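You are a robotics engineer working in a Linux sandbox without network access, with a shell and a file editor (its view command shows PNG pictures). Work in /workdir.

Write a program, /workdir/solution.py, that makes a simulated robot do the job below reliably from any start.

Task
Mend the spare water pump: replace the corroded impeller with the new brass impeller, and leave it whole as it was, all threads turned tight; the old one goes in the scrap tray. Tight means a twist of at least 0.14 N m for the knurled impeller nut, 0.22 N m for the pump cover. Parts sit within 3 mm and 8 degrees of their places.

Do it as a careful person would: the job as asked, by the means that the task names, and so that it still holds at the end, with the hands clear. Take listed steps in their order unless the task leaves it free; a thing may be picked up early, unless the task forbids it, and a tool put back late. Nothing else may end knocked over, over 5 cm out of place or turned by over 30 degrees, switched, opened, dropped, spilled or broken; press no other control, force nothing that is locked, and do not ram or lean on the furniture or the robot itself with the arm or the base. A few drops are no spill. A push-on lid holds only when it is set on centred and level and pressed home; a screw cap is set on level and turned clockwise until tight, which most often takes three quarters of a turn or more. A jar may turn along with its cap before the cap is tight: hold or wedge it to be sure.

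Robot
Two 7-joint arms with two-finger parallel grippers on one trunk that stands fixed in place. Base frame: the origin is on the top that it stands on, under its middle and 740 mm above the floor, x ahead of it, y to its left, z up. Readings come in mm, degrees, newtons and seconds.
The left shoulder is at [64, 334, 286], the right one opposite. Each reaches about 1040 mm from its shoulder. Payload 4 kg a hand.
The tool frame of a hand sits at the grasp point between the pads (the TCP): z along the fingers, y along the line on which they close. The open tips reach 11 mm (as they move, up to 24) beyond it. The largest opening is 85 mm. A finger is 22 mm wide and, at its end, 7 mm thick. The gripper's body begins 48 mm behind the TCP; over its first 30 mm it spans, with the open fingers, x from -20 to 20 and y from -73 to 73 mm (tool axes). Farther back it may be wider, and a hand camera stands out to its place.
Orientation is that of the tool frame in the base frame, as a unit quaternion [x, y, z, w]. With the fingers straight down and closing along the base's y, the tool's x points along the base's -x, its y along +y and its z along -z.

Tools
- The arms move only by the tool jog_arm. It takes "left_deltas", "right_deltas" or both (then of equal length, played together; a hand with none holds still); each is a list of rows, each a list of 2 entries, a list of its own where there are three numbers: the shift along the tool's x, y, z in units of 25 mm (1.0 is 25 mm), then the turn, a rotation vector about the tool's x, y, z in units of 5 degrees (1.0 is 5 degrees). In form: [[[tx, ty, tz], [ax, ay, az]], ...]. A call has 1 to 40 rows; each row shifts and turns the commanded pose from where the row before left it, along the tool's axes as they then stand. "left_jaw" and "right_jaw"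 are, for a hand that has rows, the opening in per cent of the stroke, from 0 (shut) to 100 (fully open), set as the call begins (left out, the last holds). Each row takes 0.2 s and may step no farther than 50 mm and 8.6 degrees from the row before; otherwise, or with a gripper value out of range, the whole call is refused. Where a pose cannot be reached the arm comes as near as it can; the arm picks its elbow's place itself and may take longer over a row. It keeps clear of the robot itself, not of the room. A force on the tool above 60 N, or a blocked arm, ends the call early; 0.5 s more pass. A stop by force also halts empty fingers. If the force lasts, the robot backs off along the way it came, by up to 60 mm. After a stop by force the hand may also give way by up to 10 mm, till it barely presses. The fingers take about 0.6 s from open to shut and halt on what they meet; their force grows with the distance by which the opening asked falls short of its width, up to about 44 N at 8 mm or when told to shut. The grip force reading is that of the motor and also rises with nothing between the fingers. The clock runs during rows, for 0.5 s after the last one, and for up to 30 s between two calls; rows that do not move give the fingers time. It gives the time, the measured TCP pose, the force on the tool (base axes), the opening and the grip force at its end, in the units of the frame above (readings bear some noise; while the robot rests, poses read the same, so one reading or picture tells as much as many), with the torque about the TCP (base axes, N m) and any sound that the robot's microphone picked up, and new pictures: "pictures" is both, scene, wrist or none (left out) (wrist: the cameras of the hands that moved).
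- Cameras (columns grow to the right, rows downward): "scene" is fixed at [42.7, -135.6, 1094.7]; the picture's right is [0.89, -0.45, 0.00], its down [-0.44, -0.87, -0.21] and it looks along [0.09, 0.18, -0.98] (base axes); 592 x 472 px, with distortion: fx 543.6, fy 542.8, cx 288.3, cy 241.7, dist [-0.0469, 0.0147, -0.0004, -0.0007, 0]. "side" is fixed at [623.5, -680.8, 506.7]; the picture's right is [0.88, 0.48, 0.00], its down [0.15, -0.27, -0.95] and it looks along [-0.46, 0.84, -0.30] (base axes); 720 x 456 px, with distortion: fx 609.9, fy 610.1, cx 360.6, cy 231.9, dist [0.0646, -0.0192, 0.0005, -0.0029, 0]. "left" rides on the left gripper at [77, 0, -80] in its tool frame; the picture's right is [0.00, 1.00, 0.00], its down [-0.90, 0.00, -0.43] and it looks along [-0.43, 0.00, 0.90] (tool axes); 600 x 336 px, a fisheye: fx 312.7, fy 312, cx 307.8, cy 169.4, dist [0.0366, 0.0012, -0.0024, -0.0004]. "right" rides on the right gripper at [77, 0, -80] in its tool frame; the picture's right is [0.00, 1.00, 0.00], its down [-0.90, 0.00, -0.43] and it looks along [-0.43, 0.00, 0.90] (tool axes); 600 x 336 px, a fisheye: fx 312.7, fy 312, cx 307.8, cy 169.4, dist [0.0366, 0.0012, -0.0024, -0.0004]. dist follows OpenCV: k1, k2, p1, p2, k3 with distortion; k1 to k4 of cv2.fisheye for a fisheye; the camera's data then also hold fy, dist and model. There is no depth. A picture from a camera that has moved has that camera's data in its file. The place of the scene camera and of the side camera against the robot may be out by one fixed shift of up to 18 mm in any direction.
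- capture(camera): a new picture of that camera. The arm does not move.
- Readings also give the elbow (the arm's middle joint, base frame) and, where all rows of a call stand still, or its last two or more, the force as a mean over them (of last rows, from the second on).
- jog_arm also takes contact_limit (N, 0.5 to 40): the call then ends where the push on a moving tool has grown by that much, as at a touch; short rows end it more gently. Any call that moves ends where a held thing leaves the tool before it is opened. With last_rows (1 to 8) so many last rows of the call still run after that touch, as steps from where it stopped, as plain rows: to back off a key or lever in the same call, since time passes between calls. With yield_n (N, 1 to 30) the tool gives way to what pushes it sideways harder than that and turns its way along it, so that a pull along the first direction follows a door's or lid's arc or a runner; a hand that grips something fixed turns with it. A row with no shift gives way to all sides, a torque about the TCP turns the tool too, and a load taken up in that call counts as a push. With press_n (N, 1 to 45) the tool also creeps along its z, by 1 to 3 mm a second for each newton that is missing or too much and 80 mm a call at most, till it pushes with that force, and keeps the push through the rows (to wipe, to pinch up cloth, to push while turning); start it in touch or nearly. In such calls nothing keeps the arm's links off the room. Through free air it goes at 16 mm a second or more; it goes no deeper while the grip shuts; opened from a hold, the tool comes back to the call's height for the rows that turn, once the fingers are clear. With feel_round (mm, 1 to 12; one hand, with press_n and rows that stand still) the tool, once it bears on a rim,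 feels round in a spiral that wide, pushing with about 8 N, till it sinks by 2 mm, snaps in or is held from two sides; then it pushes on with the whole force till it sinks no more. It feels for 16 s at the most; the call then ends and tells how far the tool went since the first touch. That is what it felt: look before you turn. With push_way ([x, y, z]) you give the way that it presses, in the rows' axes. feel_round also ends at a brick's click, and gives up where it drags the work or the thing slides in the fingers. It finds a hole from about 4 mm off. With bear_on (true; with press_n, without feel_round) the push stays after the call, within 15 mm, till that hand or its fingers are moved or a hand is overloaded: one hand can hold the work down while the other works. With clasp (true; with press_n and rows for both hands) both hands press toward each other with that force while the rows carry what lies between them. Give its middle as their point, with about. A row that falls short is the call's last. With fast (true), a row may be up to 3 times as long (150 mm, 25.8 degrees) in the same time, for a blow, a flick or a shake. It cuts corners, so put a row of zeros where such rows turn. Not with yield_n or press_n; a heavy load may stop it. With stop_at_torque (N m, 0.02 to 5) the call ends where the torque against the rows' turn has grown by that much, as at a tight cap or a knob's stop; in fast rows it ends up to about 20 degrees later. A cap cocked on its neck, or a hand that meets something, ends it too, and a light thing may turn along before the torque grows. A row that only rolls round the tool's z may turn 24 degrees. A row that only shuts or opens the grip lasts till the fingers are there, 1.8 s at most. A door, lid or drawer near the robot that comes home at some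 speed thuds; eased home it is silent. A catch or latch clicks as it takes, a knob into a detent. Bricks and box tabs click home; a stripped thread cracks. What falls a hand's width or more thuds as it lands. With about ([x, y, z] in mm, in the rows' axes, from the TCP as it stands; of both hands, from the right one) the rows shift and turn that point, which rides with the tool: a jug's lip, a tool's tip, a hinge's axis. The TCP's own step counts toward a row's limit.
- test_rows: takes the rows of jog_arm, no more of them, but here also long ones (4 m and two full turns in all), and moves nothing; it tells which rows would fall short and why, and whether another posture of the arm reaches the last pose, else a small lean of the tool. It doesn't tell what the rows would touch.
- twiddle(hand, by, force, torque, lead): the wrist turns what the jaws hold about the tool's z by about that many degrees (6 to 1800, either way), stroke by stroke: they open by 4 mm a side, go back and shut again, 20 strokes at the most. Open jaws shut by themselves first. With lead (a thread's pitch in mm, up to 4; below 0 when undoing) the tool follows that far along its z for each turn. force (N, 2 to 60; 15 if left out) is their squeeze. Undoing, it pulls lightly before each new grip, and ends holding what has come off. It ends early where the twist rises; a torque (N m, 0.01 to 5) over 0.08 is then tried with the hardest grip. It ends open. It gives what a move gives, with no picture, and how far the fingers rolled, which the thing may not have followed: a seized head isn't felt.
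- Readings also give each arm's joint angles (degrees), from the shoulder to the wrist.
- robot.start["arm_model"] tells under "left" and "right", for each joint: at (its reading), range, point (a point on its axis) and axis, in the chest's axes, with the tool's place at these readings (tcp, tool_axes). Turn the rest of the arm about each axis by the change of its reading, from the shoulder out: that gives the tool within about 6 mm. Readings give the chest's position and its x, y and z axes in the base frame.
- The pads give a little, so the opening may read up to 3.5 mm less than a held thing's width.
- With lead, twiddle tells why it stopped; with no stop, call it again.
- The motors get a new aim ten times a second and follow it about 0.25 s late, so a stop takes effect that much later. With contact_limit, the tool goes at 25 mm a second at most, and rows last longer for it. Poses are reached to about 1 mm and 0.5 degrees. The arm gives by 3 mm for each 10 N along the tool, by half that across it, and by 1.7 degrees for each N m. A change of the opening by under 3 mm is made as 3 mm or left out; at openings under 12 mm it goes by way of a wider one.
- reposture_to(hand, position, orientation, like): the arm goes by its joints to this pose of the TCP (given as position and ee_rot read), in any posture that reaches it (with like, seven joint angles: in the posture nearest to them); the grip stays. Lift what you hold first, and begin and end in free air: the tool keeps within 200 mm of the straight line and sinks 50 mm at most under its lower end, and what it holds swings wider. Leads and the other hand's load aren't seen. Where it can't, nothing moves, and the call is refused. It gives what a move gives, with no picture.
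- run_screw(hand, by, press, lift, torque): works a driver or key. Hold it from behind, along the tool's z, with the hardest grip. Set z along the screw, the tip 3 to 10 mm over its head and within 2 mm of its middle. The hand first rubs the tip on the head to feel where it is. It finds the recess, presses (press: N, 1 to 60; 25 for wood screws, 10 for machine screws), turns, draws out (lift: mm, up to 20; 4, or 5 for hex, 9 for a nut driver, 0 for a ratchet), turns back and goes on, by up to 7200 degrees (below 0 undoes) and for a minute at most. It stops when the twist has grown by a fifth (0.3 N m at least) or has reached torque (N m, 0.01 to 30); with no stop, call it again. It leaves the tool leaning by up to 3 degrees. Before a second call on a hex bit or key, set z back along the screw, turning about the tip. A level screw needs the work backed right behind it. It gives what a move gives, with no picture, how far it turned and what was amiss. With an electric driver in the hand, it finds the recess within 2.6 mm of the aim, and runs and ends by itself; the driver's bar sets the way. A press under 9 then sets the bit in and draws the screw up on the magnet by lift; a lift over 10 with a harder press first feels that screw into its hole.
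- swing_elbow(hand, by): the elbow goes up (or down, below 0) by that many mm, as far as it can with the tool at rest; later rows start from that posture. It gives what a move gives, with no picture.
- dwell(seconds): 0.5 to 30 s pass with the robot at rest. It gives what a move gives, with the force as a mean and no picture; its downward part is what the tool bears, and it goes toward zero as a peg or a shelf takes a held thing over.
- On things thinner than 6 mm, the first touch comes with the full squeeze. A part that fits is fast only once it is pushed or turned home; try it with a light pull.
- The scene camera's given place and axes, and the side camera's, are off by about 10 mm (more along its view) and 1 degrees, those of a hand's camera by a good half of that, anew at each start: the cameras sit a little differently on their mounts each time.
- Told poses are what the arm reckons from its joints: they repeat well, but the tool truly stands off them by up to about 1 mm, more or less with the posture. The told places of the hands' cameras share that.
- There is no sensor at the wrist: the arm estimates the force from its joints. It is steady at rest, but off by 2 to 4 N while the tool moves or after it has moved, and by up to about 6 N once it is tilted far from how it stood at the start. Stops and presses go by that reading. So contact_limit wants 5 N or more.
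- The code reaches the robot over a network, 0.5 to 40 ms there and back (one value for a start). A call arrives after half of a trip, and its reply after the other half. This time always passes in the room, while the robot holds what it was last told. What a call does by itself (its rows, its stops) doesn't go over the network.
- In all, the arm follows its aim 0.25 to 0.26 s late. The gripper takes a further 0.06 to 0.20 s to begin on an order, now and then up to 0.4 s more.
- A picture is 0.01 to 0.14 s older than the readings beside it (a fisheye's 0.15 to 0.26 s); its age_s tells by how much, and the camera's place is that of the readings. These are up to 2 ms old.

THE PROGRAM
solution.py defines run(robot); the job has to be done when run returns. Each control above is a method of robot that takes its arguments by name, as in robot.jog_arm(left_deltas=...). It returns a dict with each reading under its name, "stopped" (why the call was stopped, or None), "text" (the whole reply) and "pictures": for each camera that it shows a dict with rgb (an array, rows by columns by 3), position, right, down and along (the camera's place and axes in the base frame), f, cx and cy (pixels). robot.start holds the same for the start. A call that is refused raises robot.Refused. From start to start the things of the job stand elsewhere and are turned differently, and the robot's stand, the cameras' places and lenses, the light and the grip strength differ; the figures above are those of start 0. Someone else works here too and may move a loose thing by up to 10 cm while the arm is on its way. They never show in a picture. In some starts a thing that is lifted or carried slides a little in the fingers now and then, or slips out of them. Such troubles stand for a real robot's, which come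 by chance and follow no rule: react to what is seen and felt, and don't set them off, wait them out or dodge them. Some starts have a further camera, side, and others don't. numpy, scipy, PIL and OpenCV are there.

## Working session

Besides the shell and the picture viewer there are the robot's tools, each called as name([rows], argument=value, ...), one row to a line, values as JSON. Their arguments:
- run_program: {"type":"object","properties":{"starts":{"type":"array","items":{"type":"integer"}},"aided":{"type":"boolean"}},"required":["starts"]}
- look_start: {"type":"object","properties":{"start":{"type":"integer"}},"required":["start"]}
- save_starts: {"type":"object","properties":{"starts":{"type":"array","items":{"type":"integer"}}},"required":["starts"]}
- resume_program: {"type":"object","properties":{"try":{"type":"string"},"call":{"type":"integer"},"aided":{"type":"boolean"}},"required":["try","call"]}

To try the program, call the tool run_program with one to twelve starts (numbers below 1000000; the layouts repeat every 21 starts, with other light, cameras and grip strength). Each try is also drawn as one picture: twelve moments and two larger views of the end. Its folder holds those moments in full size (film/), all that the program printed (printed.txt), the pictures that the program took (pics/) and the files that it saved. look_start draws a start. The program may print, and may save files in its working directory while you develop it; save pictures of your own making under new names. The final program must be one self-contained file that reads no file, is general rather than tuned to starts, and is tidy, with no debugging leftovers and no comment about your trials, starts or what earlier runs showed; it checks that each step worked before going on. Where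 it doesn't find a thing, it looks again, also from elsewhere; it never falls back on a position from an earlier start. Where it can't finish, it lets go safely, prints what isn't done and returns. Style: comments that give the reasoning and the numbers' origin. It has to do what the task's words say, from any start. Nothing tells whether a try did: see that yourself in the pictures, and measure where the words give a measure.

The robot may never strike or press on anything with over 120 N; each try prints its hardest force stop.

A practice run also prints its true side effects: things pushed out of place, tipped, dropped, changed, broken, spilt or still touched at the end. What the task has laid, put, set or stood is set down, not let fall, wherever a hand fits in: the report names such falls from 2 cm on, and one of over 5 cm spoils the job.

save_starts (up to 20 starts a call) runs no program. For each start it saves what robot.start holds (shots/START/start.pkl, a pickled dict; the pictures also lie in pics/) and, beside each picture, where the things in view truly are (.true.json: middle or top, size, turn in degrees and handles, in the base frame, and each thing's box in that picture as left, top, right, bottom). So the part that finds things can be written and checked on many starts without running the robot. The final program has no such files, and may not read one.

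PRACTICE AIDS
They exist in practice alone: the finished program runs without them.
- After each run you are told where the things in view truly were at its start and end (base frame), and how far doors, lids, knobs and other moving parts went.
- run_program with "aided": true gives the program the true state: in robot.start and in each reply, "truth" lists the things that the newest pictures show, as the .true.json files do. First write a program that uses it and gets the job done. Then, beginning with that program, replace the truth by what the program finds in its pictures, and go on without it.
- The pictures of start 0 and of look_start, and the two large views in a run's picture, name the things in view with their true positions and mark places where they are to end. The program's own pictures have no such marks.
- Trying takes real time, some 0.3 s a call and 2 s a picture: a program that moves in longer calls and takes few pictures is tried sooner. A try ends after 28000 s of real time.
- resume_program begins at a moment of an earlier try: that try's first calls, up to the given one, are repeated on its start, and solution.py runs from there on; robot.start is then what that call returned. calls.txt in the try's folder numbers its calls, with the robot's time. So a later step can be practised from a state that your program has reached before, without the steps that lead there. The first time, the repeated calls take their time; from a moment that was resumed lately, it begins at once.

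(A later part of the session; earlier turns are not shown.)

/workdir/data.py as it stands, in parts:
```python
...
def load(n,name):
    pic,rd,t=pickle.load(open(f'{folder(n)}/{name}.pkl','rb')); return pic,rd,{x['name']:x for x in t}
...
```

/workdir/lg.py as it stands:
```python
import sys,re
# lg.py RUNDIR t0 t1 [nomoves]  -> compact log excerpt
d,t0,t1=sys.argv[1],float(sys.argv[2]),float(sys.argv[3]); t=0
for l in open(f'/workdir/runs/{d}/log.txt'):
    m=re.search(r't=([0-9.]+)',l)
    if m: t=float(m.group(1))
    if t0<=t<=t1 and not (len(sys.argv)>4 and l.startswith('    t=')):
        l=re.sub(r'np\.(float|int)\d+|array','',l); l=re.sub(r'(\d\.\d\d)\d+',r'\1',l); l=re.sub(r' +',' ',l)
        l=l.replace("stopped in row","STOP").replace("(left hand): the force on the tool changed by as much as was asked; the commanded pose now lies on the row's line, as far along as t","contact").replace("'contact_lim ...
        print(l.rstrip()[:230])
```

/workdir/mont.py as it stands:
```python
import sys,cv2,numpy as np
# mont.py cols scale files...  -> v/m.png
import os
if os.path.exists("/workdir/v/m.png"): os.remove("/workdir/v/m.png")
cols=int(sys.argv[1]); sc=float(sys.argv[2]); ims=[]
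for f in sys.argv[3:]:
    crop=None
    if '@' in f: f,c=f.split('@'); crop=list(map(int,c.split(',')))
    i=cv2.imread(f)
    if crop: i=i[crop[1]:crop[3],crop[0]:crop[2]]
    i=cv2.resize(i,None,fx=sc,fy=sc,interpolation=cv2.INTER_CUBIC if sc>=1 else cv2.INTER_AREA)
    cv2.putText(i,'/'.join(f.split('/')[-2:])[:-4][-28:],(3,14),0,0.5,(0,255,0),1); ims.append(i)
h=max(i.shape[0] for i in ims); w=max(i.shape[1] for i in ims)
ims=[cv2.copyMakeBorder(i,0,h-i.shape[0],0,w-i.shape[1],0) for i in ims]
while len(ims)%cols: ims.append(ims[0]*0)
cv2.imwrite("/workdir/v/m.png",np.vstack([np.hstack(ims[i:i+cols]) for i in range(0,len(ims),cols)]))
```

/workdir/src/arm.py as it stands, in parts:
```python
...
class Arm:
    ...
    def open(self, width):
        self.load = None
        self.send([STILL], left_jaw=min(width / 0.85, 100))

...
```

```bash
cd /workdir && ls runs | tail -20; for s in 0 1 2 4 5 6 7 8 9 15 18 20; do echo "== $s"; cat runs/030_start$s/printed.txt | cut -c1-400 | head -30; grep -h INHAND runs/030_start$s/log.txt | cut -c1-160; done
```

```text
028_start0
028_start3
029_start0
029_start13
029_start18
029_start3
029_start8
029_start9
030_start0
030_start1
030_start15
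030_start18
030_start2
030_start20
030_start4
030_start5
030_start6
030_start7
030_start8
030_start9
== 0
the brass impeller slipped from the fingers: looking for it
The impeller nut is tight: 0.44 N m.
the pump cover slipped from the fingers: looking for it
Stopped: the hand cannot get at the pump cover. Not done: screw the cover tight; lift the hand clear.
t=987 | {'reach': 127, 'look': 76} | t=606 heard: thud
    INHAND brass impeller [-1.5  0.1 -0.4] tilt 0 yaw err -0.8940010070800781
    INHAND impeller nut [-0.6  0.1 -0.1] tilt 1 yaw err -44.674931590406175
    INHAND diffuser ring [-0.7 -0.1 -1.1] tilt 0 yaw err 21.999999999999943
== 1
The impeller nut is tight: 0.48 N m.
The pump cover is tight: 0.84 N m.
The pump is mended.
t=656 | {'reach': 78, 'look': 28}
    INHAND brass impeller [-0.4  0.2  0. ] tilt 0 yaw err 0.5141010284423828
    INHAND impeller nut [-0.9  0.3 -1. ] tilt 0 yaw err 44.423495008500026
    INHAND diffuser ring [-1.8 -0.1 -0.6] tilt 0 yaw err 21.999999999999943
    INHAND pump cover [ 0.9  0.1 -1.3] tilt 0 yaw err 29.013757706416868
== 2
The impeller nut is tight: 0.56 N m.
The pump cover is tight: 1.03 N m.
The pump is mended.
t=797 | {'reach': 92, 'look': 28}
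    INHAND brass impeller [-1.3  0.   0.8] tilt 0 yaw err 0.15420913696289062
    INHAND impeller nut [-0.9 -0.9  0.3] tilt 1 yaw err -44.738178896186554
    INHAND diffuser ring [-1.   0.1 -0.3] tilt 0 yaw err 30.499999999999943
    INHAND pump cover [-1.5 -0.4 -0.3] tilt 0 yaw err 35.9605058312645
== 4
the fingers missed the brass impeller: looking for it
the impeller nut slipped from the fingers: looking for it
Stopped: the hand cannot get at the impeller nut. Not done: screw the nut tight; put the diffuser ring back; screw the cover tight; lift the hand clear.
t=610 | {'reach': 113, 'look': 34} | t=467 feel brass impeller z=169.1 | t=472 rock brass impeller z=168.5 | t=568 heard: thud
    INHAND brass impeller [-0.  -0.2  6.3] tilt 0 yaw err 1.3565692901611328
    INHAND brass impeller [0.4 0.4 0.1] tilt 0 yaw err 0.3565692901611328
== 5
The impeller nut is tight: 0.80 N m.
The pump cover is tight: 1.03 N m.
The pump is mended.
t=642 | {'reach': 80, 'look': 28}
    INHAND brass impeller [-1.6 -0.5 -0.3] tilt 0 yaw err -0.8376579284667969
    INHAND impeller nut [-1.3  0.4  0.1] tilt 1 yaw err -44.75554257522185
    INHAND diffuser ring [-1.4 -0.9 -0.1] tilt 0 yaw err 22.999999999999943
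    INHAND pump cover [-0.7 -0.3 -0.2] tilt 0 yaw err 30.0950853244762
== 6
The impeller nut is tight: 0.36 N m.
the pump cover slipped from the fingers: looking for it
Stopped: the pump cover is nowhere to be seen. Not done: screw the cover tight; lift the hand clear.
t=833 | {'reach': 113, 'look': 39} | t=778 heard: thud | t=779 heard: thud, thud
    INHAND brass impeller [ 0.6 -0.2  0.3] tilt 0 yaw err -0.2579669952392578
    INHAND impeller nut [0.4 0.1 0.1] tilt 1 yaw err 44.73458706207424
    INHAND diffuser ring [ 0.8 -0.8 -0.5] tilt 1 yaw err 31.499999999999943
== 7
The impeller nut is tight: 0.39 N m.
The pump cover is tight: 0.67 N m.
The pump is mended.
t=658 | {'reach': 88, 'look': 28}
    INHAND brass impeller [-0.8 -0.  -0.1] tilt 0 yaw err -0.2714271545410156
    INHAND impeller nut [-0.1 -0.2 -0.3] tilt 0 yaw err 44.91186018895118
    INHAND diffuser ring [-1.2 -0.4 -0.1] tilt 0 yaw err 21.999999999999943
    INHAND pump cover [ 0.1  0.5 -0.9] tilt 0 yaw err 31.175895350304188
== 8
The impeller nut is tight: 0.44 N m.
The pump cover is tight: 1.06 N m.
The pump is mended.
t=684 | {'reach': 97, 'look': 30}
    INHAND brass impeller [-1.2  0.7 -0.9] tilt 0 yaw err 0.2850933074951172
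    INHAND impeller nut [-1.3  0.2  0.7] tilt 0 yaw err -44.92713304188942
    INHAND diffuser ring [-1.9  0.  -0.9] tilt 0 yaw err 21.999999999999943
    INHAND pump cover [-0.3  0.2  0.3] tilt 0 yaw err 26.175838687101532
== 9
The impeller nut is tight: 0.44 N m.
The pump cover is tight: 0.92 N m.
The pump is mended.
t=840 | {'reach': 163, 'look': 30}
    INHAND brass impeller [-0.5 -0.7  0.7] tilt 0 yaw err -0.7962989807128906
    INHAND impeller nut [-0.3 -0.4 -0.7] tilt 0 yaw err -43.68157891516597
    INHAND diffuser ring [-2.2  0.1 -0.4] tilt 0 yaw err 22.499999999999943
    INHAND pump cover [-0.2 -0.1 -0.6] tilt 0 yaw err 37.32203189407784
== 15
the impeller nut slipped from the fingers: looking for it
the fingers missed the impeller nut: looking for it
the fingers missed the impeller nut: looking for it
Stopped: the arm did not get where it was sent (out of reach). Not done: screw the nut tight; put the diffuser ring back; screw the cover tight; lift the hand clear.
t=524 | {'reach': 531, 'look': 36} | t=398 heard: thud
    INHAND brass impeller [-0.2 -0.   0.3] tilt 0 yaw err -0.30077362060546875
== 18
Stopped: the arm did not get where it was sent (out of reach). Not done: screw the nut tight; put the diffuser ring back; screw the cover tight; lift the hand clear.
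t=535 | {'reach': 173, 'look': 27} | t=531 feel impeller nut z=182.9
    INHAND brass impeller [-0.2 -0.4 -0.2] tilt 0 yaw err -0.6552696228027344
    INHAND impeller nut [-1.2 -0.6 -0.8] tilt 0 yaw err -44.73741623986896
== 20
The impeller nut is tight: 0.31 N m.
The pump cover is tight: 0.70 N m.
The pump is mended.
t=850 | {'reach': 102, 'look': 28}
    INHAND brass impeller [-0.7 -0.4 -0.1] tilt 0 yaw err -0.9413795471191406
    INHAND impeller nut [-1.4 -0.4  0.6] tilt 0 yaw err -44.81669793835903
    INHAND diffuser ring [-0.8 -0.4 -0.2] tilt 0 yaw err 22.5
    INHAND pump cover [-0.7  0.2 -0.9] tilt 0 yaw err 37.57764859111791
```

```bash
cd /workdir && python3 lg.py 030_start18 520 540; echo; python3 lg.py 030_start4 450 480
```

```text
 t=531.0 n=2 {'press_n': 8, 'feel_round': 4} p=[ 21. -199.5 182.9] d=[ 0.6 0.5 -4.5] yaw=75 F=[-10.4, 9.9, 10.1] Tz=-0.03 w=20.4 g=26.4
 t=532.3 n=1 {jaw: 40.58} p=[ 20.9 -199.5 182.8] d=[-0.1 0. -0.1] yaw=74 F=[-0.8, -0.6, 0.5] Tz=-0.03 w=34.8 g=0.1
 = seat True
>> screw_on:impeller nut t=532
 t=533.1 n=1 {jaw: 40.58} p=[ 20.9 -199.5 182.8] d=[0. 0. 0.] yaw=74 F=[-0.8, -0.6, 0.4] Tz=-0.02 w=34.8 g=0.0
 t=533.8 n=1 p=[ 27.5 -203.3 178.9] d=[ 6.6 -3.8 -3.9] yaw=75 F=[-4.0, 0.0, 1.8] Tz=-0.04 w=35.1 g=1.5
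 !! screw_on Trouble('the arm did not get where it was sent (out of reach)')
 !! refit Trouble('the arm did not get where it was sent (out of reach)')
> let_go t=534
 t=534.9 n=2 p=[ 22.1 -199.6 240.3] d=[ 1.7 -0.1 0.3] yaw=75 F=[-0.6, -1.1, 0.9] Tz=-0.12 w=34.8 g=0.0

 t=450.2 n=5 {cl: 7} p=[ 20. -200.1 170.3] d=[ 0.1 -0.2 12.8] yaw=23 F=[-0.4, 0.7, 0.6] Tz=0.03 w=22.2 g=42.6 STOP 3 contacth
 t=467.3 n=2 {'press_n': 8, 'feel_round': 4} p=[ 19.1 -199.6 169.1] d=[-0.8 0.3 -1.2] yaw=23 F=[0.7, -0.3, 5.2] Tz=-0.02 w=22.2 g=42.4
 t=471.8 n=20 {'press_n': 6} p=[ 18.2 -200. 168.5] d=[-0.9 -0.4 -0.6] yaw=21 F=[2.3, 0.0, 3.1] Tz=0.13 w=21.8 g=42.9
 t=472.7 n=2 p=[ 18.4 -200.2 180.5] d=[ 0.2 -0.2 -3. ] yaw=22 F=[3.1, -5.6, -2.8] Tz=-0.09 w=21.8 g=42.5
 = seat False
 t=474.4 n=2 p=[ 17.9 -198.4 240.5] d=[-2. 1.5 0.5] yaw=23 F=[-0.7, -0.4, -1.3] Tz=0.0 w=21.8 g=42.4
>> lay_aside:brass impeller t=474
>>> route:brass impeller t=474
 ROUTE [-168.6 -249.5] [0] [(([-168.6, -249.5, 240. ]), (-66.85), 0), (([-168.6, -249.5, 74. ]), (-66.85), 0)] tests 2
>>> lay:brass impeller t=474
 t=478.1 n=12 p=[-170.3 -247.8 241. ] d=[-1.7 1.7 1. ] yaw=-67 F=[-1.0, -1.2, -0.1] Tz=0.05 w=21.8 g=41.9
 t=479.7 n=5 p=[-171.1 -246.7 74.4] d=[-2.5 2.8 0.4] yaw=-67 F=[0.6, -0.4, -2.0] Tz=-0.06 w=21.8 g=43.3
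```

```bash
cd /workdir && python3 lg.py 030_start18 495 531; echo; python3 lg.py 030_start4 415 451;  python3 lg.py 030_start4 480 580; ls runs/030_start18; tail -30 runs/030_start18/calls.txt | cut -c1-600
```

```text
 t=495.4 n=1 p=[ 71. -79.1 64.5] d=[-0.2 0.1 0.5] yaw=30 F=[-0.9, -1.1, 0.4] Tz=-0.16 w=33.6 g=0.0
 LOOK 26
 SEE impeller nut [(0.94, ([ 71.3, -79.3]))] raw [(0.94, ([ 71.3, -79.3]), [4.56, 4.64, 4.69])] true (([ 70., -80., 7.]), 53.0, 0, [0.0, 14.0])
 t=496.3 n=1 p=[ 71.9 -79.1 49.3] d=[ 0.6 0.2 -0.7] yaw=30 F=[-1.3, -0.7, 1.2] Tz=-0.02 w=33.6 g=0.1
 t=497.0 n=1 {jaw: 40.58} p=[ 71.8 -79.1 49.8] d=[ 0.5 0.2 -0.2] yaw=30 F=[-1.3, -0.8, 1.2] Tz=-0.04 w=33.6 g=0.2
 t=498.7 n=6 {cl: 7} p=[ 71.8 -80. 26.3] d=[ 0.5 -0.7 -0.2] yaw=30 F=[-1.7, -0.5, 0.2] Tz=0.01 w=33.6 g=0.1
 t=499.7 n=1 {jaw: 0} p=[ 71.8 -80. 26.3] d=[ 0.5 -0.7 -0.2] yaw=30 F=[-1.8, -0.6, 0.1] Tz=0.02 w=20.4 g=25.9
 t=500.8 n=3 p=[ 71.7 -78.9 56.6] d=[0.4 0.4 0.1] yaw=30 F=[-0.8, -1.6, 0.1] Tz=-0.05 w=20.4 g=25.7
 t=501.5 n=1 p=[ 71.3 -79. 63.8] d=[ 0.1 0.2 -0.2] yaw=30 F=[-0.3, -1.5, -0.7] Tz=-0.08 w=20.4 g=25.9
 t=503.8 n=5 p=[ 70.8 -78.7 239.5] d=[-0.4 0.5 -0.5] yaw=30 F=[0.1, 0.3, 0.0] Tz=-0.13 w=20.4 g=26.0
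 t=505.9 n=4 p=[ 20.3 -199. 240. ] d=[-0.1 1. 0. ] yaw=24 F=[-0.5, -1.5, 0.0] Tz=-0.12 w=20.4 g=26.0
>> seat:impeller nut t=506
 t=506.6 n=1 p=[ 20.3 -199.1 239.7] d=[-0.1 0.9 -0.3] yaw=24 F=[-0.4, -1.5, 0.0] Tz=-0.12 w=20.4 g=25.3
 LOOK 27
 INHAND impeller nut [-1.2 -0.6 -0.8] tilt 0 yaw err -44.73
 t=508.6 n=7 p=[ 20.8 -199.1 239.7] d=[ 0.4 0.9 -0.3] yaw=75 F=[-1.2, -0.6, -0.4] Tz=-0.08 w=20.4 g=26.1
 t=509.4 n=1 p=[ 20.9 -198.9 240. ] d=[0.5 1.1 0. ] yaw=75 F=[-1.2, -0.6, -0.4] Tz=-0.07 w=20.4 g=26.0
 t=510.1 n=1 p=[ 21.1 -200. 205. ] d=[0.7 0. 0.5] yaw=75 F=[-1.4, -0.7, 1.0] Tz=-0.2 w=20.4 g=26.2
 t=512.4 n=9 {cl: 7} p=[ 20.2 -199.7 188.5] d=[-0.2 0.3 9.5] yaw=75 F=[-2.9, 1.2, 2.3] Tz=-0.13 w=20.4 g=25.6 STOP 9 contacth
 t=513.6 n=4 {cl: 7} p=[ 20.5 -199.6 187.4] d=[0.1 0.4 8.4] yaw=75 F=[-2.2, -1.2, 0.3] Tz=-0.04 w=20.4 g=25.6 STOP 3 contacth
 t=531.0 n=2 {'press_n': 8, 'feel_round': 4} p=[ 21. -199.5 182.9] d=[ 0.6 0.5 -4.5] yaw=75 F=[-10.4, 9.9, 10.1] Tz=-0.03 w=20.4 g=26.4

 t=415.1 n=3 p=[ 19.7 -200.2 329.2] d=[-0.2 -0.3 -0.8] yaw=23 F=[-0.1, 0.7, -1.1] Tz=-0.02 w=36.3 g=0.0
 t=417.3 n=5 p=[ 207.2 -177.3 330.4] d=[-1.2 0.1 0.4] yaw=23 F=[0.3, -0.1, -0.2] Tz=-0.08 w=36.3 g=0.1
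 t=418.8 n=1 p=[ 208.1 -177.7 329.8] d=[-0.3 -0.3 -0.2] yaw=23 F=[0.2, 0.0, -0.9] Tz=-0.04 w=36.3 g=0.1
 LOOK 20
 t=422.3 n=5 p=[ 19.4 -199.3 329.5] d=[-0.5 0.6 -0.5] yaw=23 F=[-0.8, 0.3, -1.6] Tz=0.02 w=36.3 g=0.1
 t=423.4 n=3 p=[ 19.2 -200. 239.2] d=[-0.7 -0.1 -0.8] yaw=23 F=[-0.3, -0.3, -0.2] Tz=0.07 w=36.3 g=0.0
 TRAY [ 208.6 -181.3] [210.0, -180.0, 11.0]
 = scrap True
> refit:brass impeller t=423
>> pick:brass impeller t=423
>>> route:brass impeller t=423
 ROUTE [ 205.9 -287.9] (0, 20) [(([ 145.9, -184. , 240. ]), (18.05), 0), (([ 145.9, -184. , 125. ]), (18.05), 0), (([ 205.9, -287.9, 125. ]), (18.05), 0), (([ 205.9, -287.9, 74. ]), (18.05), 0)] tests 10
 t=424.3 n=1 {jaw: 42.70} p=[ 19.5 -199.8 239.9] d=[-0.4 0.1 -0.1] yaw=23 F=[-0.7, -0.6, -0.3] Tz=0.05 w=36.3 g=0.0
 t=425.6 n=4 p=[ 145.8 -183.8 239.9] d=[-0.1 0.2 -0.1] yaw=18 F=[0.4, -0.4, 0.9] Tz=0.06 w=36.3 g=0.0
 t=426.7 n=3 p=[ 145.6 -184.4 125. ] d=[-0.3 -0.4 0. ] yaw=18 F=[-1.5, -1.4, 0.4] Tz=0.06 w=36.3 g=0.0
 t=427.8 n=3 p=[ 206.1 -287.5 124.3] d=[ 0.2 0.4 -0.7] yaw=18 F=[-0.9, 1.5, 0.8] Tz=-0.08 w=36.3 g=0.0
 t=428.7 n=2 p=[ 205.5 -287.8 73.8] d=[-0.4 0.1 -0.2] yaw=18 F=[0.6, -1.2, 0.2] Tz=0.0 w=36.3 g=0.1
 t=429.4 n=1 p=[ 205.5 -287.7 73.9] d=[-0.4 0.2 -0.1] yaw=18 F=[0.5, -1.6, -0.6] Tz=-0.01 w=36.3 g=0.0
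 LOOK 21
 SEE brass impeller [(0.75, ([ 204.7, -288.4]))] raw [(0.75, ([ 204.7, -288.4]), [5.24, 5.07, 4.2])] true (([ 205., -289., 12.]), -4.0, 0, [0.0, 24.0])
 SQUARE -3.3 0.57
 t=430.3 n=1 p=[ 204.8 -288.5 60.1] d=[ 0.1 -0.1 0.1] yaw=19 F=[1.2, -0.7, 0.7] Tz=-0.01 w=36.3 g=0.1
 t=431.0 n=1 {jaw: 42.70} p=[ 204.7 -288.1 60. ] d=[-0. 0.3 0. ] yaw=19 F=[1.0, -0.4, 1.0] Tz=-0.03 w=36.3 g=0.0
 t=432.9 n=7 {cl: 7} p=[ 204.2 -287.9 34.8] d=[-0.5 0.5 -0.7] yaw=19 F=[-1.5, -1.4, -0.1] Tz=-0.02 w=36.3 g=0.0
 t=434.1 n=1 {jaw: 0} p=[ 204.1 -287.9 34.8] d=[-0.6 0.5 -0.7] yaw=19 F=[-1.6, -1.1, 0.4] Tz=-0.01 w=21.8 g=43.1
 t=435.2 n=3 p=[ 204.9 -288.5 66. ] d=[ 0.2 -0.1 0.5] yaw=19 F=[-0.8, 0.0, -1.4] Tz=-0.02 w=21.8 g=42.9
 t=435.9 n=1 p=[ 206.1 -287.6 73.2] d=[ 0.2 0.3 -0.8] yaw=18 F=[-1.3, -0.7, -0.6] Tz=-0.08 w=21.8 g=43.0
 t=436.8 n=2 p=[ 205.7 -287.2 124.5] d=[-0.2 0.7 -0.5] yaw=18 F=[0.8, -0.7, -1.6] Tz=0.02 w=22.2 g=43.2
 t=438.0 n=3 p=[ 145.7 -183.9 124.6] d=[-0.2 0.1 -0.4] yaw=18 F=[-0.6, -0.2, -0.5] Tz=-0.09 w=22.2 g=43.0
 t=439.9 n=3 p=[ 146.1 -184. 239.8] d=[ 0.2 -0. -0.2] yaw=18 F=[-0.3, -0.7, -1.2] Tz=-0.05 w=22.2 g=43.0
 t=441.9 n=4 p=[ 20.2 -200.2 240.1] d=[ 0.3 -0.3 0.1] yaw=23 F=[0.1, -0.4, -2.0] Tz=0.0 w=22.2 g=42.9
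>> seat:brass impeller t=442
 t=442.7 n=1 p=[ 20.1 -200.2 239.8] d=[ 0.2 -0.3 -0.2] yaw=23 F=[-0.1, -0.2, -1.9] Tz=0.0 w=22.2 g=42.7
 LOOK 22
 INHAND brass impeller [-0. -0.2 6.3] tilt 0 yaw err 1.35
 t=443.4 n=1 p=[ 20.1 -200.2 239.9] d=[ 0.2 -0.3 -0.1] yaw=23 F=[-0.2, -0.1, -1.9] Tz=0.0 w=22.2 g=42.5
 t=444.1 n=1 p=[ 20.1 -200.2 239.9] d=[ 0.2 -0.3 -0.1] yaw=23 F=[0.0, -0.1, -2.0] Tz=0.0 w=22.2 g=42.6
 t=444.8 n=1 p=[ 20.5 -199.7 213.8] d=[0.6 0.2 0.3] yaw=23 F=[-1.3, 0.4, -0.4] Tz=-0.09 w=22.2 g=42.7
 t=449.0 n=19 {cl: 7} p=[ 20. -200. 170.3] d=[ 0.1 -0.1 12.8] yaw=23 F=[-0.1, 0.8, 0.5] Tz=0.08 w=22.2 g=42.6 STOP 18 contact
 t=450.2 n=5 {cl: 7} p=[ 20. -200.1 170.3] d=[ 0.1 -0.2 12.8] yaw=23 F=[-0.4, 0.7, 0.6] Tz=0.03 w=22.2 g=42.6 STOP 3 contacth
 t=483.1 n=16 {cl: 7} p=[-171.5 -247.1 41.1] d=[-2.9 2.4 13.6] yaw=-67 F=[-0.8, 0.2, -0.6] Tz=-0.01 w=21.8 g=42.4 STOP 14 contact
 t=484.4 n=5 {cl: 7} p=[-171.5 -247.2 41.1] d=[-2.9 2.3 13.6] yaw=-67 F=[-0.4, -0.4, -0.9] Tz=-0.05 w=21.8 g=43.1 STOP 4 contacth
 t=485.3 n=1 {jaw: 42.70} p=[-171.5 -247.2 41.1] d=[-2.9 2.3 0. ] yaw=-67 F=[-0.6, -0.3, -1.3] Tz=-0.06 w=36.3 g=0.1
 t=486.0 n=1 p=[-171.6 -246.5 73. ] d=[-3. 3. -1.] yaw=-67 F=[-0.1, -0.1, 0.2] Tz=-0.09 w=36.3 g=0.1
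 t=486.7 n=1 p=[-171.5 -247. 73.4] d=[-2.9 2.5 -0.6] yaw=-67 F=[0.0, -0.2, 0.7] Tz=-0.09 w=36.3 g=0.1
 LOOK 23
 SEE brass impeller [(0.67, ([-171.2, -248.8]))] raw [(0.67, ([-171.2, -248.8]), [4.83, 4.55, 3.6])] true (([-171., -248., 12.]), -90.0, 0, [0.0, 24.0])
 SQUARE 1.4 0.51
 t=488.3 n=5 p=[-167.9 -249.6 240.2] d=[ 0.7 -0.1 0.2] yaw=-67 F=[-2.0, 0.2, -1.3] Tz=-0.04 w=36.3 g=0.1
 t=491.2 n=12 p=[ 21. -200.1 239.5] d=[ 1.1 -0.2 -0.5] yaw=23 F=[-0.8, -1.7, 0.0] Tz=-0.04 w=36.3 g=0.1
 PART True [-171.2 -248.8] 1.4 False (([-171., -248., 12.]), -90.0, 0, [0.0, 24.0])
 = refit False
> refit:brass impeller t=491
>> pick:brass impeller t=491
>>> route:brass impeller t=491
 ROUTE [-171.2 -248.8] (0, 20) [(([-171.2, -248.8, 240. ]), (23.90), 0), (([-171.2, -248.8, 74. ]), (23.90), 0)] tests 2
 t=492.0 n=1 {jaw: 42.70} p=[ 20.5 -200.2 239.2] d=[ 0.6 -0.3 -0.8] yaw=23 F=[-0.7, -1.8, 0.4] Tz=-0.05 w=36.3 g=0.2
 t=495.1 n=5 p=[-170.4 -248.8 239.9] d=[ 0.8 -0. -0.1] yaw=24 F=[-0.1, -0.6, -0.1] Tz=-0.06 w=36.3 g=0.1
 t=497.4 n=5 p=[-171.6 -247.4 73.9] d=[-0.4 1.4 -0.1] yaw=24 F=[-0.5, -1.0, 0.2] Tz=-0.01 w=36.3 g=0.1
 t=498.1 n=1 p=[-171.5 -247.4 73.9] d=[-0.3 1.4 -0.1] yaw=24 F=[-0.2, -1.0, 0.5] Tz=-0.01 w=36.3 g=0.0
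 LOOK 24
 SEE brass impeller [(0.68, ([-171.1, -248.1]))] raw [(0.68, ([-171.1, -248.1]), [4.95, 4.68, 3.69])] true (([-171., -248., 12.]), -90.0, 0, [0.0, 24.0])
 SQUARE 1.1 0.55
 t=499.0 n=1 p=[-171.2 -247.9 60. ] d=[-0.1 0.2 0. ] yaw=24 F=[1.2, 1.4, 1.3] Tz=-0.08 w=36.3 g=0.0
 t=499.7 n=1 {jaw: 42.70} p=[-171.1 -247.7 59.9] d=[-0. 0.4 -0.1] yaw=24 F=[1.0, 1.4, 0.5] Tz=-0.07 w=36.3 g=0.0
 t=501.6 n=7 {cl: 7} p=[-171.2 -247.6 35.6] d=[-0.1 0.5 0.1] yaw=24 F=[-1.4, -0.8, 0.6] Tz=0.08 w=36.3 g=0.0
 t=502.7 n=1 {jaw: 0} p=[-171.2 -247.7 35.5] d=[-0.1 0.4 0. ] yaw=24 F=[-1.4, -0.5, 0.4] Tz=0.08 w=0.0 g=30.2
 !! pick Slip('the fingers missed the brass impeller')
 !! refit Slip('the fingers missed the brass impeller')
> recover:brass impeller t=503
 t=503.8 n=1 {jaw: 42.70} p=[-171.2 -247.7 35.5] d=[0. 0. 0.] yaw=23 F=[-1.6, -0.7, 0.4] Tz=0.08 w=35.9 g=0.0
 t=504.5 n=1 p=[-171.1 -246.8 75. ] d=[ 0.1 0.9 -0.5] yaw=23 F=[1.4, 0.5, -0.7] Tz=0.05 w=35.9 g=0.0
 t=505.2 n=1 p=[-171.7 -248.3 73.9] d=[-0.5 -0.3 -0.1] yaw=24 F=[1.0, -0.2, -0.1] Tz=-0.06 w=35.9 g=0.1
 t=506.8 n=5 p=[-171.6 -248.3 240.6] d=[-0.4 0.5 0.6] yaw=24 F=[-0.1, -0.4, -0.5] Tz=-0.16 w=35.9 g=0.0
 t=508.3 n=5 p=[ 19.5 -199.3 240. ] d=[-0.4 0.6 0. ] yaw=23 F=[0.4, -1.9, 1.0] Tz=-0.09 w=35.9 g=0.1
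>> find_part:brass impeller t=508
 t=509.4 n=3 p=[ 20.1 -199.1 329.7] d=[ 0.2 0.8 -0.3] yaw=23 F=[-0.3, -0.2, -1.2] Tz=-0.04 w=35.9 g=0.1
 t=511.9 n=5 p=[-170.6 -246.3 330.3] d=[-0. 0.5 0.3] yaw=23 F=[-1.8, -0.3, 0.4] Tz=-0.02 w=35.9 g=0.1
 t=512.6 n=1 p=[-170.2 -246.2 330.1] d=[0.4 0.6 0.1] yaw=23 F=[-2.1, -0.5, 0.4] Tz=-0.02 w=35.9 g=0.1
 LOOK 25
 SEE brass impeller [(0.79, ([-200.6, -312.1]))] raw [(0.79, ([-200.6, -312.1]), [5.15, 4.9, 3.95])] true (([-201., -313., 12.]), -87.0, 0, [0.0, 24.0])
 t=514.8 n=5 p=[ 19.8 -199.2 330.2] d=[-0.1 0.7 0.2] yaw=23 F=[-1.5, -2.5, 0.3] Tz=-0.06 w=35.9 g=0.1
 t=515.9 n=3 p=[ 19.9 -199.4 239.8] d=[ 0. 0.5 -0.2] yaw=23 F=[-0.3, -0.7, 0.8] Tz=-0.05 w=35.9 g=0.0
 SQUARE 2.1 0.47
 PART None [-200.6 -312.1] 2.1 False (([-201., -313., 12.]), -87.0, 0, [0.0, 24.0])
 PART None [-200.6 -312.1] 2.1 False (([-201., -313., 12.]), -87.0, 0, [0.0, 24.0])
> refit:brass impeller t=516
>> pick:brass impeller t=516
>>> route:brass impeller t=516
 ROUTE [-200.6 -312.1] (0, 20) [(([ -96.7, -252.1, 240. ]), (-20.38), 0), (([ -96.7, -252.1, 125. ]), (-20.38), 0), (([-200.6, -312.1, 125. ]), (-20.38), 0), (([-200.6, -312.1, 74. ]), (-20.38), 0)] tests 10
 t=516.7 n=1 {jaw: 42.70} p=[ 20. -199.4 239.9] d=[ 0.1 0.5 -0.1] yaw=23 F=[0.2, -0.5, 0.4] Tz=-0.05 w=35.9 g=0.1
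 t=518.4 n=6 p=[ -96.6 -252. 238.7] d=[ 0.1 0.1 -1.3] yaw=-20 F=[-0.7, -1.2, 0.3] Tz=-0.05 w=35.9 g=0.1
 t=519.5 n=3 p=[ -96.9 -251.5 124.7] d=[-0.2 0.6 -0.3] yaw=-20 F=[-1.3, 0.9, -0.4] Tz=-0.07 w=35.9 g=0.0
 t=520.7 n=3 p=[-200.8 -311.6 125.1] d=[-0.2 0.5 0.1] yaw=-20 F=[-0.5, -1.0, 2.6] Tz=-0.11 w=35.9 g=0.1
 t=521.6 n=2 p=[-201.2 -312. 73.9] d=[-0.6 0.1 -0.1] yaw=-20 F=[0.1, 1.9, 0.9] Tz=-0.01 w=35.9 g=0.1
 t=522.3 n=1 p=[-201.3 -311.9 74.3] d=[-0.7 0.2 0.3] yaw=-20 F=[-0.2, 1.4, 0.4] Tz=-0.03 w=35.9 g=0.0
 LOOK 26
 SEE brass impeller [(0.69, ([-200.7, -312.7]))] raw [(0.69, ([-200.7, -312.7]), [4.93, 4.67, 3.69])] true (([-201., -313., 12.]), -87.0, 0, [0.0, 24.0])
 SQUARE 3.1 0.55
 t=523.2 n=1 p=[-201.1 -313. 60. ] d=[-0.4 -0.3 0. ] yaw=-19 F=[0.0, 0.6, 0.2] Tz=-0.09 w=35.9 g=0.0
 t=523.9 n=1 {jaw: 42.70} p=[-201.3 -312.8 59.6] d=[-0.6 -0.1 -0.4] yaw=-19 F=[0.2, 0.3, 0.1] Tz=-0.08 w=35.9 g=0.0
 t=525.8 n=7 {cl: 7} p=[-200.7 -312.8 35.4] d=[ 0. -0.1 -0.1] yaw=-19 F=[-1.5, -1.0, -0.1] Tz=0.05 w=35.9 g=0.1
 t=526.9 n=1 {jaw: 0} p=[-200.9 -312.8 35.6] d=[-0.2 -0.1 0.1] yaw=-19 F=[-1.4, -1.0, -0.1] Tz=0.01 w=21.8 g=42.5
 t=528.0 n=3 p=[-200.5 -312.3 66.1] d=[0.2 0.4 0.6] yaw=-19 F=[-1.6, -1.8, -2.3] Tz=-0.11 w=21.8 g=42.7
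 t=528.8 n=1 p=[-200.8 -311.7 73.8] d=[-0.1 0.4 -0.2] yaw=-20 F=[-1.4, -0.7, -0.8] Tz=-0.15 w=21.8 g=42.8
 t=529.7 n=2 p=[-200.2 -311. 125. ] d=[0.4 1.1 0. ] yaw=-20 F=[1.0, -0.8, -2.5] Tz=-0.07 w=21.8 g=42.9
 t=531.6 n=3 p=[ -96.6 -252.2 124.9] d=[ 0.1 -0.1 -0.1] yaw=-20 F=[0.6, -1.1, -1.2] Tz=-0.13 w=21.8 g=42.7
 t=533.5 n=3 p=[ -95.9 -251.4 238.6] d=[ 0.8 0.7 -1.4] yaw=-20 F=[-0.1, -1.2, -1.1] Tz=0.01 w=21.8 g=43.2
 t=535.3 n=6 p=[ 21. -199.7 239. ] d=[ 1.1 0.2 -1. ] yaw=23 F=[0.1, -1.0, -1.2] Tz=-0.07 w=21.8 g=43.3
>> seat:brass impeller t=535
 t=536.0 n=1 p=[ 20.5 -199.8 238.6] d=[ 0.6 0.1 -1.4] yaw=23 F=[-0.2, -0.8, -1.3] Tz=-0.03 w=21.8 g=42.6
 LOOK 27
 INHAND brass impeller [0.4 0.4 0.1] tilt 0 yaw err 0.35
 t=537.8 n=6 p=[ 20.2 -199.8 239.7] d=[ 0.3 0.1 -0.3] yaw=68 F=[-0.2, -0.4, -1.3] Tz=-0.22 w=21.8 g=42.8
 t=538.5 n=1 p=[ 20.3 -199.8 239.7] d=[ 0.4 0.1 -0.3] yaw=68 F=[0.0, -0.5, -1.2] Tz=-0.2 w=21.8 g=43.4
 t=539.2 n=1 p=[ 20. -199.6 213.2] d=[ 0.1 0.3 -0.3] yaw=68 F=[1.0, -0.9, -0.6] Tz=-0.1 w=21.8 g=42.8
 t=543.7 n=19 {cl: 7} p=[ 19.9 -200. 163.2] d=[ 0. -0.1 5.7] yaw=68 F=[-1.1, 0.3, -0.3] Tz=0.02 w=21.8 g=42.7 STOP 19 contact
 t=544.9 n=2 {cl: 7} p=[ 20. -200.3 163.2] d=[ 0.1 -0.4 5.7] yaw=68 F=[-1.1, 0.6, -0.2] Tz=-0.04 w=21.8 g=43.0 STOP 2 contacth
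 t=546.0 n=1 {jaw: 42.70} p=[ 20. -200.3 163.2] d=[ 0.1 -0.4 0. ] yaw=68 F=[-0.8, 0.4, -0.9] Tz=-0.05 w=36.3 g=0.1
 = seat True
 t=546.7 n=1 {jaw: 42.70} p=[ 20. -200.3 163.2] d=[0. 0. 0.] yaw=68 F=[-1.1, 0.0, -0.8] Tz=-0.05 w=36.3 g=0.0
 t=547.6 n=2 p=[ 19.6 -199.1 240. ] d=[-0.3 0.8 0. ] yaw=68 F=[0.4, -0.8, -0.3] Tz=-0.04 w=36.3 g=0.1
 = refit True
> refit:impeller nut t=548
>> pick:impeller nut t=548
>>> route:impeller nut t=548
 ROUTE [-68.8 -89.2] (0, 20) [(([-68.8, -89.2, 240. ]), (-105.0), 0), (([-68.8, -89.2, 64. ]), (-105.0), 0)] tests 2
 t=548.4 n=1 {jaw: 40.58} p=[ 19.8 -199.3 240.2] d=[-0.1 0.6 0.2] yaw=68 F=[0.1, -0.8, 0.0] Tz=-0.14 w=36.3 g=0.1
 t=553.3 n=22 p=[-68.9 -89. 239.9] d=[-0.1 0.2 -0.1] yaw=-105 F=[-0.5, -0.9, -0.9] Tz=0.01 w=36.3 g=0.0
 t=555.6 n=5 p=[-68.7 -89.9 64.7] d=[ 0.1 -0.7 0.7] yaw=-105 F=[0.0, -1.0, 0.5] Tz=-0.14 w=36.3 g=0.0
 t=556.3 n=1 p=[-68.7 -89.8 64.6] d=[ 0.1 -0.6 0.6] yaw=-105 F=[-0.3, -1.3, 0.5] Tz=-0.14 w=36.3 g=0.1
 LOOK 28
 SEE impeller nut [(0.85, ([-68.9, -90. ]))] raw [(0.85, ([-68.9, -90. ]), [4.84, 4.84, 4.71])] true (([-69., -89., 7.]), -83.0, 0, [0.0, 14.0])
 t=557.1 n=1 p=[-69.3 -89.4 50.5] d=[-0.4 0.6 0.5] yaw=-105 F=[-0.8, 0.3, -0.8] Tz=0.1 w=36.3 g=0.1
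 t=557.8 n=1 {jaw: 40.58} p=[-69. -90.3 50.9] d=[-0.1 -0.3 0.9] yaw=-105 F=[-0.4, 0.4, -0.8] Tz=0.1 w=36.3 g=0.0
 t=559.5 n=6 {cl: 7} p=[-68.8 -89.9 27.3] d=[0.1 0.1 0.8] yaw=-105 F=[-0.6, -0.1, 1.7] Tz=0.07 w=36.3 g=0.0
 t=561.4 n=1 {jaw: 0} p=[-69. -90. 27.4] d=[-0.1 -0. 0.9] yaw=-105 F=[-0.9, -0.2, 1.4] Tz=0.07 w=20.3 g=42.1
 t=562.5 n=3 p=[-69.1 -89.2 57.4] d=[-0.2 0.8 0.9] yaw=-105 F=[-0.7, -1.4, -0.8] Tz=-0.08 w=20.3 g=42.9
 t=563.2 n=1 p=[-69. -88.7 64.6] d=[-0.2 0.5 0.6] yaw=-105 F=[0.3, -1.5, -1.8] Tz=-0.1 w=20.3 g=42.4
 t=564.7 n=5 p=[-68.6 -88.1 240.9] d=[0.2 1.1 0.9] yaw=-105 F=[-0.4, -0.9, -0.6] Tz=-0.18 w=20.3 g=42.9
 t=567.5 n=22 p=[ -20.3 -148.7 241. ] d=[-40.2 51.2 1. ] yaw=68 F=[-2.5, -1.4, 0.0] Tz=-0.17 w=0.0 g=30.6 STOP 13 (left hand): the held thing left the tool; the commanded pose is now the measured one heard: thud
 !! pick Slip('the impeller nut slipped from the fingers')
 !! refit Slip('the impeller nut slipped from the fingers')
> recover:impeller nut t=568
 t=568.6 n=1 {jaw: 40.58} p=[ -20.3 -148.7 241. ] d=[0. 0. 0.] yaw=-11 F=[-2.5, -1.1, -0.1] Tz=-0.16 w=34.7 g=0.1
 t=569.3 n=1 p=[ -20.2 -148.5 241. ] d=[0.1 0.2 0. ] yaw=-11 F=[-2.0, -1.3, 0.3] Tz=-0.12 w=34.7 g=0.0
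 t=571.8 n=10 p=[ 19.4 -199.9 239.7] d=[-0.5 -0. -0.3] yaw=68 F=[-1.2, -0.3, -0.8] Tz=-0.06 w=34.7 g=0.0
>> find_part:impeller nut t=572
 t=572.9 n=3 p=[ 19.6 -200.1 330.3] d=[-0.3 -0.2 0.3] yaw=68 F=[-0.1, -1.0, -1.2] Tz=-0.05 w=34.7 g=0.0
 t=573.9 n=2 p=[ -20.1 -148.5 329.9] d=[ 0.2 0.2 -0.1] yaw=68 F=[-1.0, 0.0, -0.4] Tz=0.02 w=34.7 g=0.1
 t=574.5 n=1 p=[ -20.1 -148.3 330. ] d=[0.2 0.4 0. ] yaw=68 F=[-0.8, -0.1, -0.5] Tz=0.04 w=34.7 g=0.1
 LOOK 29
 SEE impeller nut [(0.81, ([ -30.5, -144.4])), (0.68, ([ 214.3, -180.9])), (0.67, ([ 393.4, -244.8]))] raw [(0.81, ([ -30.5, -144.4]), [5.3, 5.31, 5.23])] true (([ -29., -142., 21.]), 3.0, 0, [14.0, 28.0])
 t=576.0 n=2 p=[ 20.3 -199.8 329.5] d=[ 0.4 0.1 -0.5] yaw=68 F=[-0.1, 0.0, -0.6] Tz=-0.09 w=34.7 g=0.0
 t=577.1 n=3 p=[ 20. -200.5 240.1] d=[ 0.1 -0.6 0.1] yaw=68 F=[-0.5, -0.9, -0.6] Tz=0.02 w=34.7 g=0.1
 PART None [ -30.5 -144.4] -217.5 False (([ -29., -142., 21.]), 3.0, 0, [14.0, 28.0])
 PART None [ -30.5 -144.4] -217.5 False (([ -29., -142., 21.]), 3.0, 0, [14.0, 28.0])
> refit:impeller nut t=577
>> pick:impeller nut t=577
>>> route:impeller nut t=577
 ROUTE [ -30.5 -144.4] (0, 20) None tests 0
>>> find_part:impeller nut t=577
 t=578.2 n=3 p=[ 20.1 -199.6 330. ] d=[0.2 0.3 0. ] yaw=68 F=[-0.9, -0.4, -0.1] Tz=-0.1 w=34.7 g=0.0
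 t=579.2 n=2 p=[ -30.1 -143.6 330.4] d=[0.4 0.8 0.4] yaw=68 F=[-0.6, -0.5, 0.9] Tz=-0.01 w=34.7 g=0.0
 t=579.9 n=1 p=[ -30.1 -144. 330.3] d=[0.4 0.4 0.3] yaw=68 F=[-0.6, -1.3, 0.6] Tz=0.01 w=34.7 g=0.0
 LOOK 30
 SEE impeller nut [(0.87, ([ -30.1, -144.1])), (0.73, ([ 214.9, -180.7])), (0.66, ([ 393.5, -244.7]))] raw [(0.87, ([ -30.1, -144.1]), [5.35, 5.37, 5.27])] true (([ -29., -142., 21.]), 3.0, 0, [14.0, 28.0])
calls.txt
film
film.png
log.txt
look01.pkl
look02.pkl
look03.pkl
look04.pkl
look05.pkl
look06.pkl
look07.pkl
look08.pkl
look09.pkl
look10.pkl
look11.pkl
look12.pkl
look13.pkl
look14.pkl
look15.pkl
look16.pkl
look17.pkl
look18.pkl
look19.pkl
look20.pkl
look21.pkl
look22.pkl
look23.pkl
look24.pkl
look25.pkl
look26.pkl
look27.pkl
pics
printed.txt
solution.py
528 487.6 s jog_arm
529 488.7 s jog_arm
530 489.4 s jog_arm
531 490.4 s jog_arm
532 490.4 s test_rows
533 491.7 s jog_arm
534 493.0 s jog_arm
535 494.7 s jog_arm
536 495.4 s jog_arm
537 495.4 s capture
538 496.3 s jog_arm
539 497.0 s jog_arm
540 498.7 s jog_arm
541 499.7 s jog_arm
542 500.8 s jog_arm
543 501.5 s jog_arm
544 503.8 s jog_arm
545 505.9 s jog_arm
546 506.6 s jog_arm
547 506.7 s capture
548 508.6 s jog_arm
549 509.4 s jog_arm
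550 510.1 s jog_arm
551 512.4 s jog_arm
552 513.6 s jog_arm
553 531.0 s jog_arm
554 532.3 s jog_arm
555 533.1 s jog_arm
556 533.8 s jog_arm
557 534.9 s jog_arm
```

```bash
cd /workdir && cat > slips.py <<'EOF'
import sys,re,glob
for d in sorted(glob.glob('/workdir/runs/'+sys.argv[1])):
    try: L=open(d+'/log.txt').read().split('\n')
    except Exception: continue
    for i,l in enumerate(L):
        if 'slipped' in l and 'slipped' not in L[i-1]:
            print('==',d.split('/')[-1],l.strip()[:90])
            j=max(k for k in range(i) if "'left_jaw': 0}" in L[k])
            mv=[x for x in L[j:i] if x.startswith('    t=')]
            for x in ([mv[0]]+mv[1:][-3:]): print('  ',re.sub(r' +',' ',re.sub(r"d=\[.*?\]|F=\[.*?\]|Tz=\S+|lean=0|\(left hand\).*measured one",'',x))[:150])
            for x in L[i:i+40]:
                if 'SEE' in x: print('   TRUE',x[x.index(' true'):][:120]); break
EOF
python3 slips.py '0[23]*'
```

```text
== 029_start0 !! take_out Slip('the corroded impeller slipped from the fingers')
    t=327.2 n=1 {'left_jaw': 0} p=[ 150.5 -130.1 163.4] yaw=-66 w=22.4 g=44.0 
    t=329.0 n=13 {'contact_limit': 7} p=[ 150.1 -130.2 177.9] yaw=-66 w=5.8 g=43.8 stopped in row 5 
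   TRUE  true (array([ 150., -130.,  140.]), 91.0, 0, [128.0, 152.0])
== 029_start9 !! lay Slip('the corroded impeller slipped from the fingers')
    t=377.3 n=1 {'left_jaw': 0} p=[ 19.6 -200.5 163.3] yaw=23 w=22.4 g=38.3 
    t=384.1 n=12 {} p=[ 208.8 -177.6 239.1] yaw=-67 w=22.4 g=38.8 
    t=385.6 n=5 {} p=[ 207.8 -178. 73.5] yaw=-67 w=22.4 g=38.1 
    t=386.0 n=15 {'contact_limit': 7} p=[ 207.7 -178.2 72.3] yaw=-67 w=0.0 g=27.6 stopped in row 1 
   TRUE  true (array([ 196., -184.,   16.]), -75.0, 0, [4.0, 28.0])
== 030_start0 !! pick Slip('the brass impeller slipped from the fingers')
    t=368.3 n=1 {'left_jaw': 0} p=[261.6 -32.1 35.5] yaw=42 w=22.4 g=43.4 
    t=369.4 n=3 {} p=[262.4 -32. 65.6] yaw=42 w=22.4 g=44.0 
    t=370.1 n=1 {} p=[260.8 -31.6 74.2] yaw=46 w=22.4 g=43.8 
    t=371.2 n=5 {} p=[260.4 -31.5 182.8] yaw=46 w=0.0 g=31.5 stopped in row 4 
   TRUE  true (array([264., -38.,  12.]), 70.0, 0, [0.0, 24.0])
== 030_start0 !! pick Slip('the pump cover slipped from the fingers')
    t=602.0 n=1 {'left_jaw': 0} p=[ -10.2 -179.1 48.3] yaw=-98 w=55.0 g=43.5 
    t=603.2 n=3 {} p=[ -9.6 -178.8 78.5] yaw=-98 w=55.0 g=43.6 
    t=603.9 n=1 {} p=[ -9.2 -177.7 107.9] yaw=-98 w=55.0 g=43.9 
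    t=605.5 n=4 {} p=[ -9.8 -178.5 239.6] yaw=-98 w=29.4 g=3.2 stopped in row 4 heard: thud
   TRUE  true (array([  20., -183.,   32.]), -147.0, 126, [-23.0, 88.0])
== 030_start15 !! pick Slip('the impeller nut slipped from the fingers')
    t=394.8 n=1 {'left_jaw': 0} p=[ 271. -200.6 27.1] yaw=-52 w=20.4 g=32.3 
    t=395.9 n=3 {} p=[ 271.4 -199.9 57. ] yaw=-52 w=20.4 g=31.6 
    t=396.6 n=1 {} p=[ 271.4 -197.8 63.4] yaw=-52 w=20.4 g=31.7 
    t=398.0 n=5 {} p=[ 271.7 -198.6 213.3] yaw=-52 w=0.0 g=25.6 stopped in row 5 heard: thud
   TRUE  true (array([ 274., -197.,    7.]), -120.0, 0, [0.0, 14.0])
== 030_start4 !! pick Slip('the impeller nut slipped from the fingers')
    t=561.4 n=1 {'left_jaw': 0} p=[-69. -90. 27.4] yaw=-105 w=20.3 g=42.1 
    t=563.2 n=1 {} p=[-69. -88.7 64.6] yaw=-105 w=20.3 g=42.4 
    t=564.7 n=5 {} p=[-68.6 -88.1 240.9] yaw=-105 w=20.3 g=42.9 
    t=567.5 n=22 {} p=[ -20.3 -148.7 241. ] yaw=68 w=0.0 g=30.6 stopped in row 13 heard: thud
   TRUE  true (array([ -29., -142.,   21.]), 3.0, 0, [14.0, 28.0])
== 030_start6 !! pick Slip('the pump cover slipped from the fingers')
    t=772.5 n=1 {'left_jaw': 0} p=[-151.5 -232.3 48.9] yaw=-60 w=56.0 g=43.6 
    t=774.4 n=1 {} p=[-152.2 -230.1 107. ] yaw=-60 w=56.0 g=43.4 
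    t=775.7 n=4 {} p=[-152.9 -229.6 240.3] yaw=-60 w=56.0 g=44.1 
    t=777.6 n=14 {} p=[ -75.9 -216.9 240. ] yaw=45 w=0.0 g=34.7 stopped in row 7 heard: thud
   TRUE  true (array([-781., -835., -711.]), 180.0, 0, [-740.0, -682.0])
```

```bash
cd /workdir && ls runs/030_start0/film runs/030_start6/film; python3 - <<'EOF'
import pickle,glob,cv2
for f in sorted(glob.glob('/workdir/runs/030_start0/look*.pkl'))[28:36]:
    p,m,pose,t,st=pickle.load(open(f,'rb'))
    print(f[-10:],pose,st,[ (x['name'],x['centre'],x.get('tilt')) for x in t if 'cover' in x['name']])
    cv2.imwrite('/workdir/v/'+f[-10:-4]+'.png',p['rgb'][...,::-1])
EOF
```

```text
runs/030_start0/film:
00_0s.png
01_38s.png
02_74s.png
03_120s.png
04_167s.png
05_236s.png
06_328s.png
07_455s.png
08_595s.png
09_738s.png
10_862s.png
11_987s.png

runs/030_start6/film:
00_0s.png
01_36s.png
02_69s.png
03_106s.png
04_153s.png
05_214s.png
06_267s.png
07_369s.png
08_508s.png
09_627s.png
10_732s.png
11_833s.png
look29.pkl (array([  -9.70202259, -178.6       ,  108.        ]), np.float64(-97.5), 0) ['refit:pump cover', 'pick:pump cover'] [('pump cover', [-10.0, -180.0, 29.0], 0)]
look30.pkl (array([  -9.5, -178.2,  330. ]), np.float64(-89.67566740116314), 0) ['recover:pump cover', 'find_part:pump cover'] [('pump cover', [20.0, -183.0, 32.0], 126)]
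look31.pkl (array([  70.21762905, -154.12347774,  330.        ]), np.float64(-89.67566740116314), 0) ['recover:pump cover', 'find_part:pump cover'] [('pump cover', [20.0, -183.0, 32.0], 126)]
look32.pkl (array([206.73237657, -75.24443153, 330.        ]), np.float64(-89.67566740116314), 0) ['recover:pump cover', 'find_part:pump cover'] [('pump cover', [20.0, -183.0, 32.0], 126)]
look33.pkl (array([ 110.        , -190.52558883,  330.        ]), np.float64(-89.67566740116314), 0) ['recover:pump cover', 'find_part:pump cover'] [('pump cover', [20.0, -183.0, 32.0], 126)]
look34.pkl (array([206.73237657,  75.24443153, 329.7       ]), np.float64(-89.67566740116314), 0) ['recover:pump cover', 'find_part:pump cover'] [('pump cover', [20.0, -183.0, 32.0], 126)]
look35.pkl (array([ -37.7       , -216.65770566,  330.        ]), np.float64(-89.67566740116314), 0) ['recover:pump cover', 'find_part:pump cover'] [('pump cover', [20.0, -183.0, 32.0], 126)]
look36.pkl (array([-168.52977749, -141.41327413,  330.4       ]), np.float64(-89.67566740116314), 0) ['recover:pump cover', 'find_part:pump cover'] [('pump cover', [20.0, -183.0, 32.0], 126)]
```

```bash
cd /workdir && python3 mont.py 2 1.2 v/look29.png v/look30.png v/look31.png v/look33.png
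```

```text
(no output)
```

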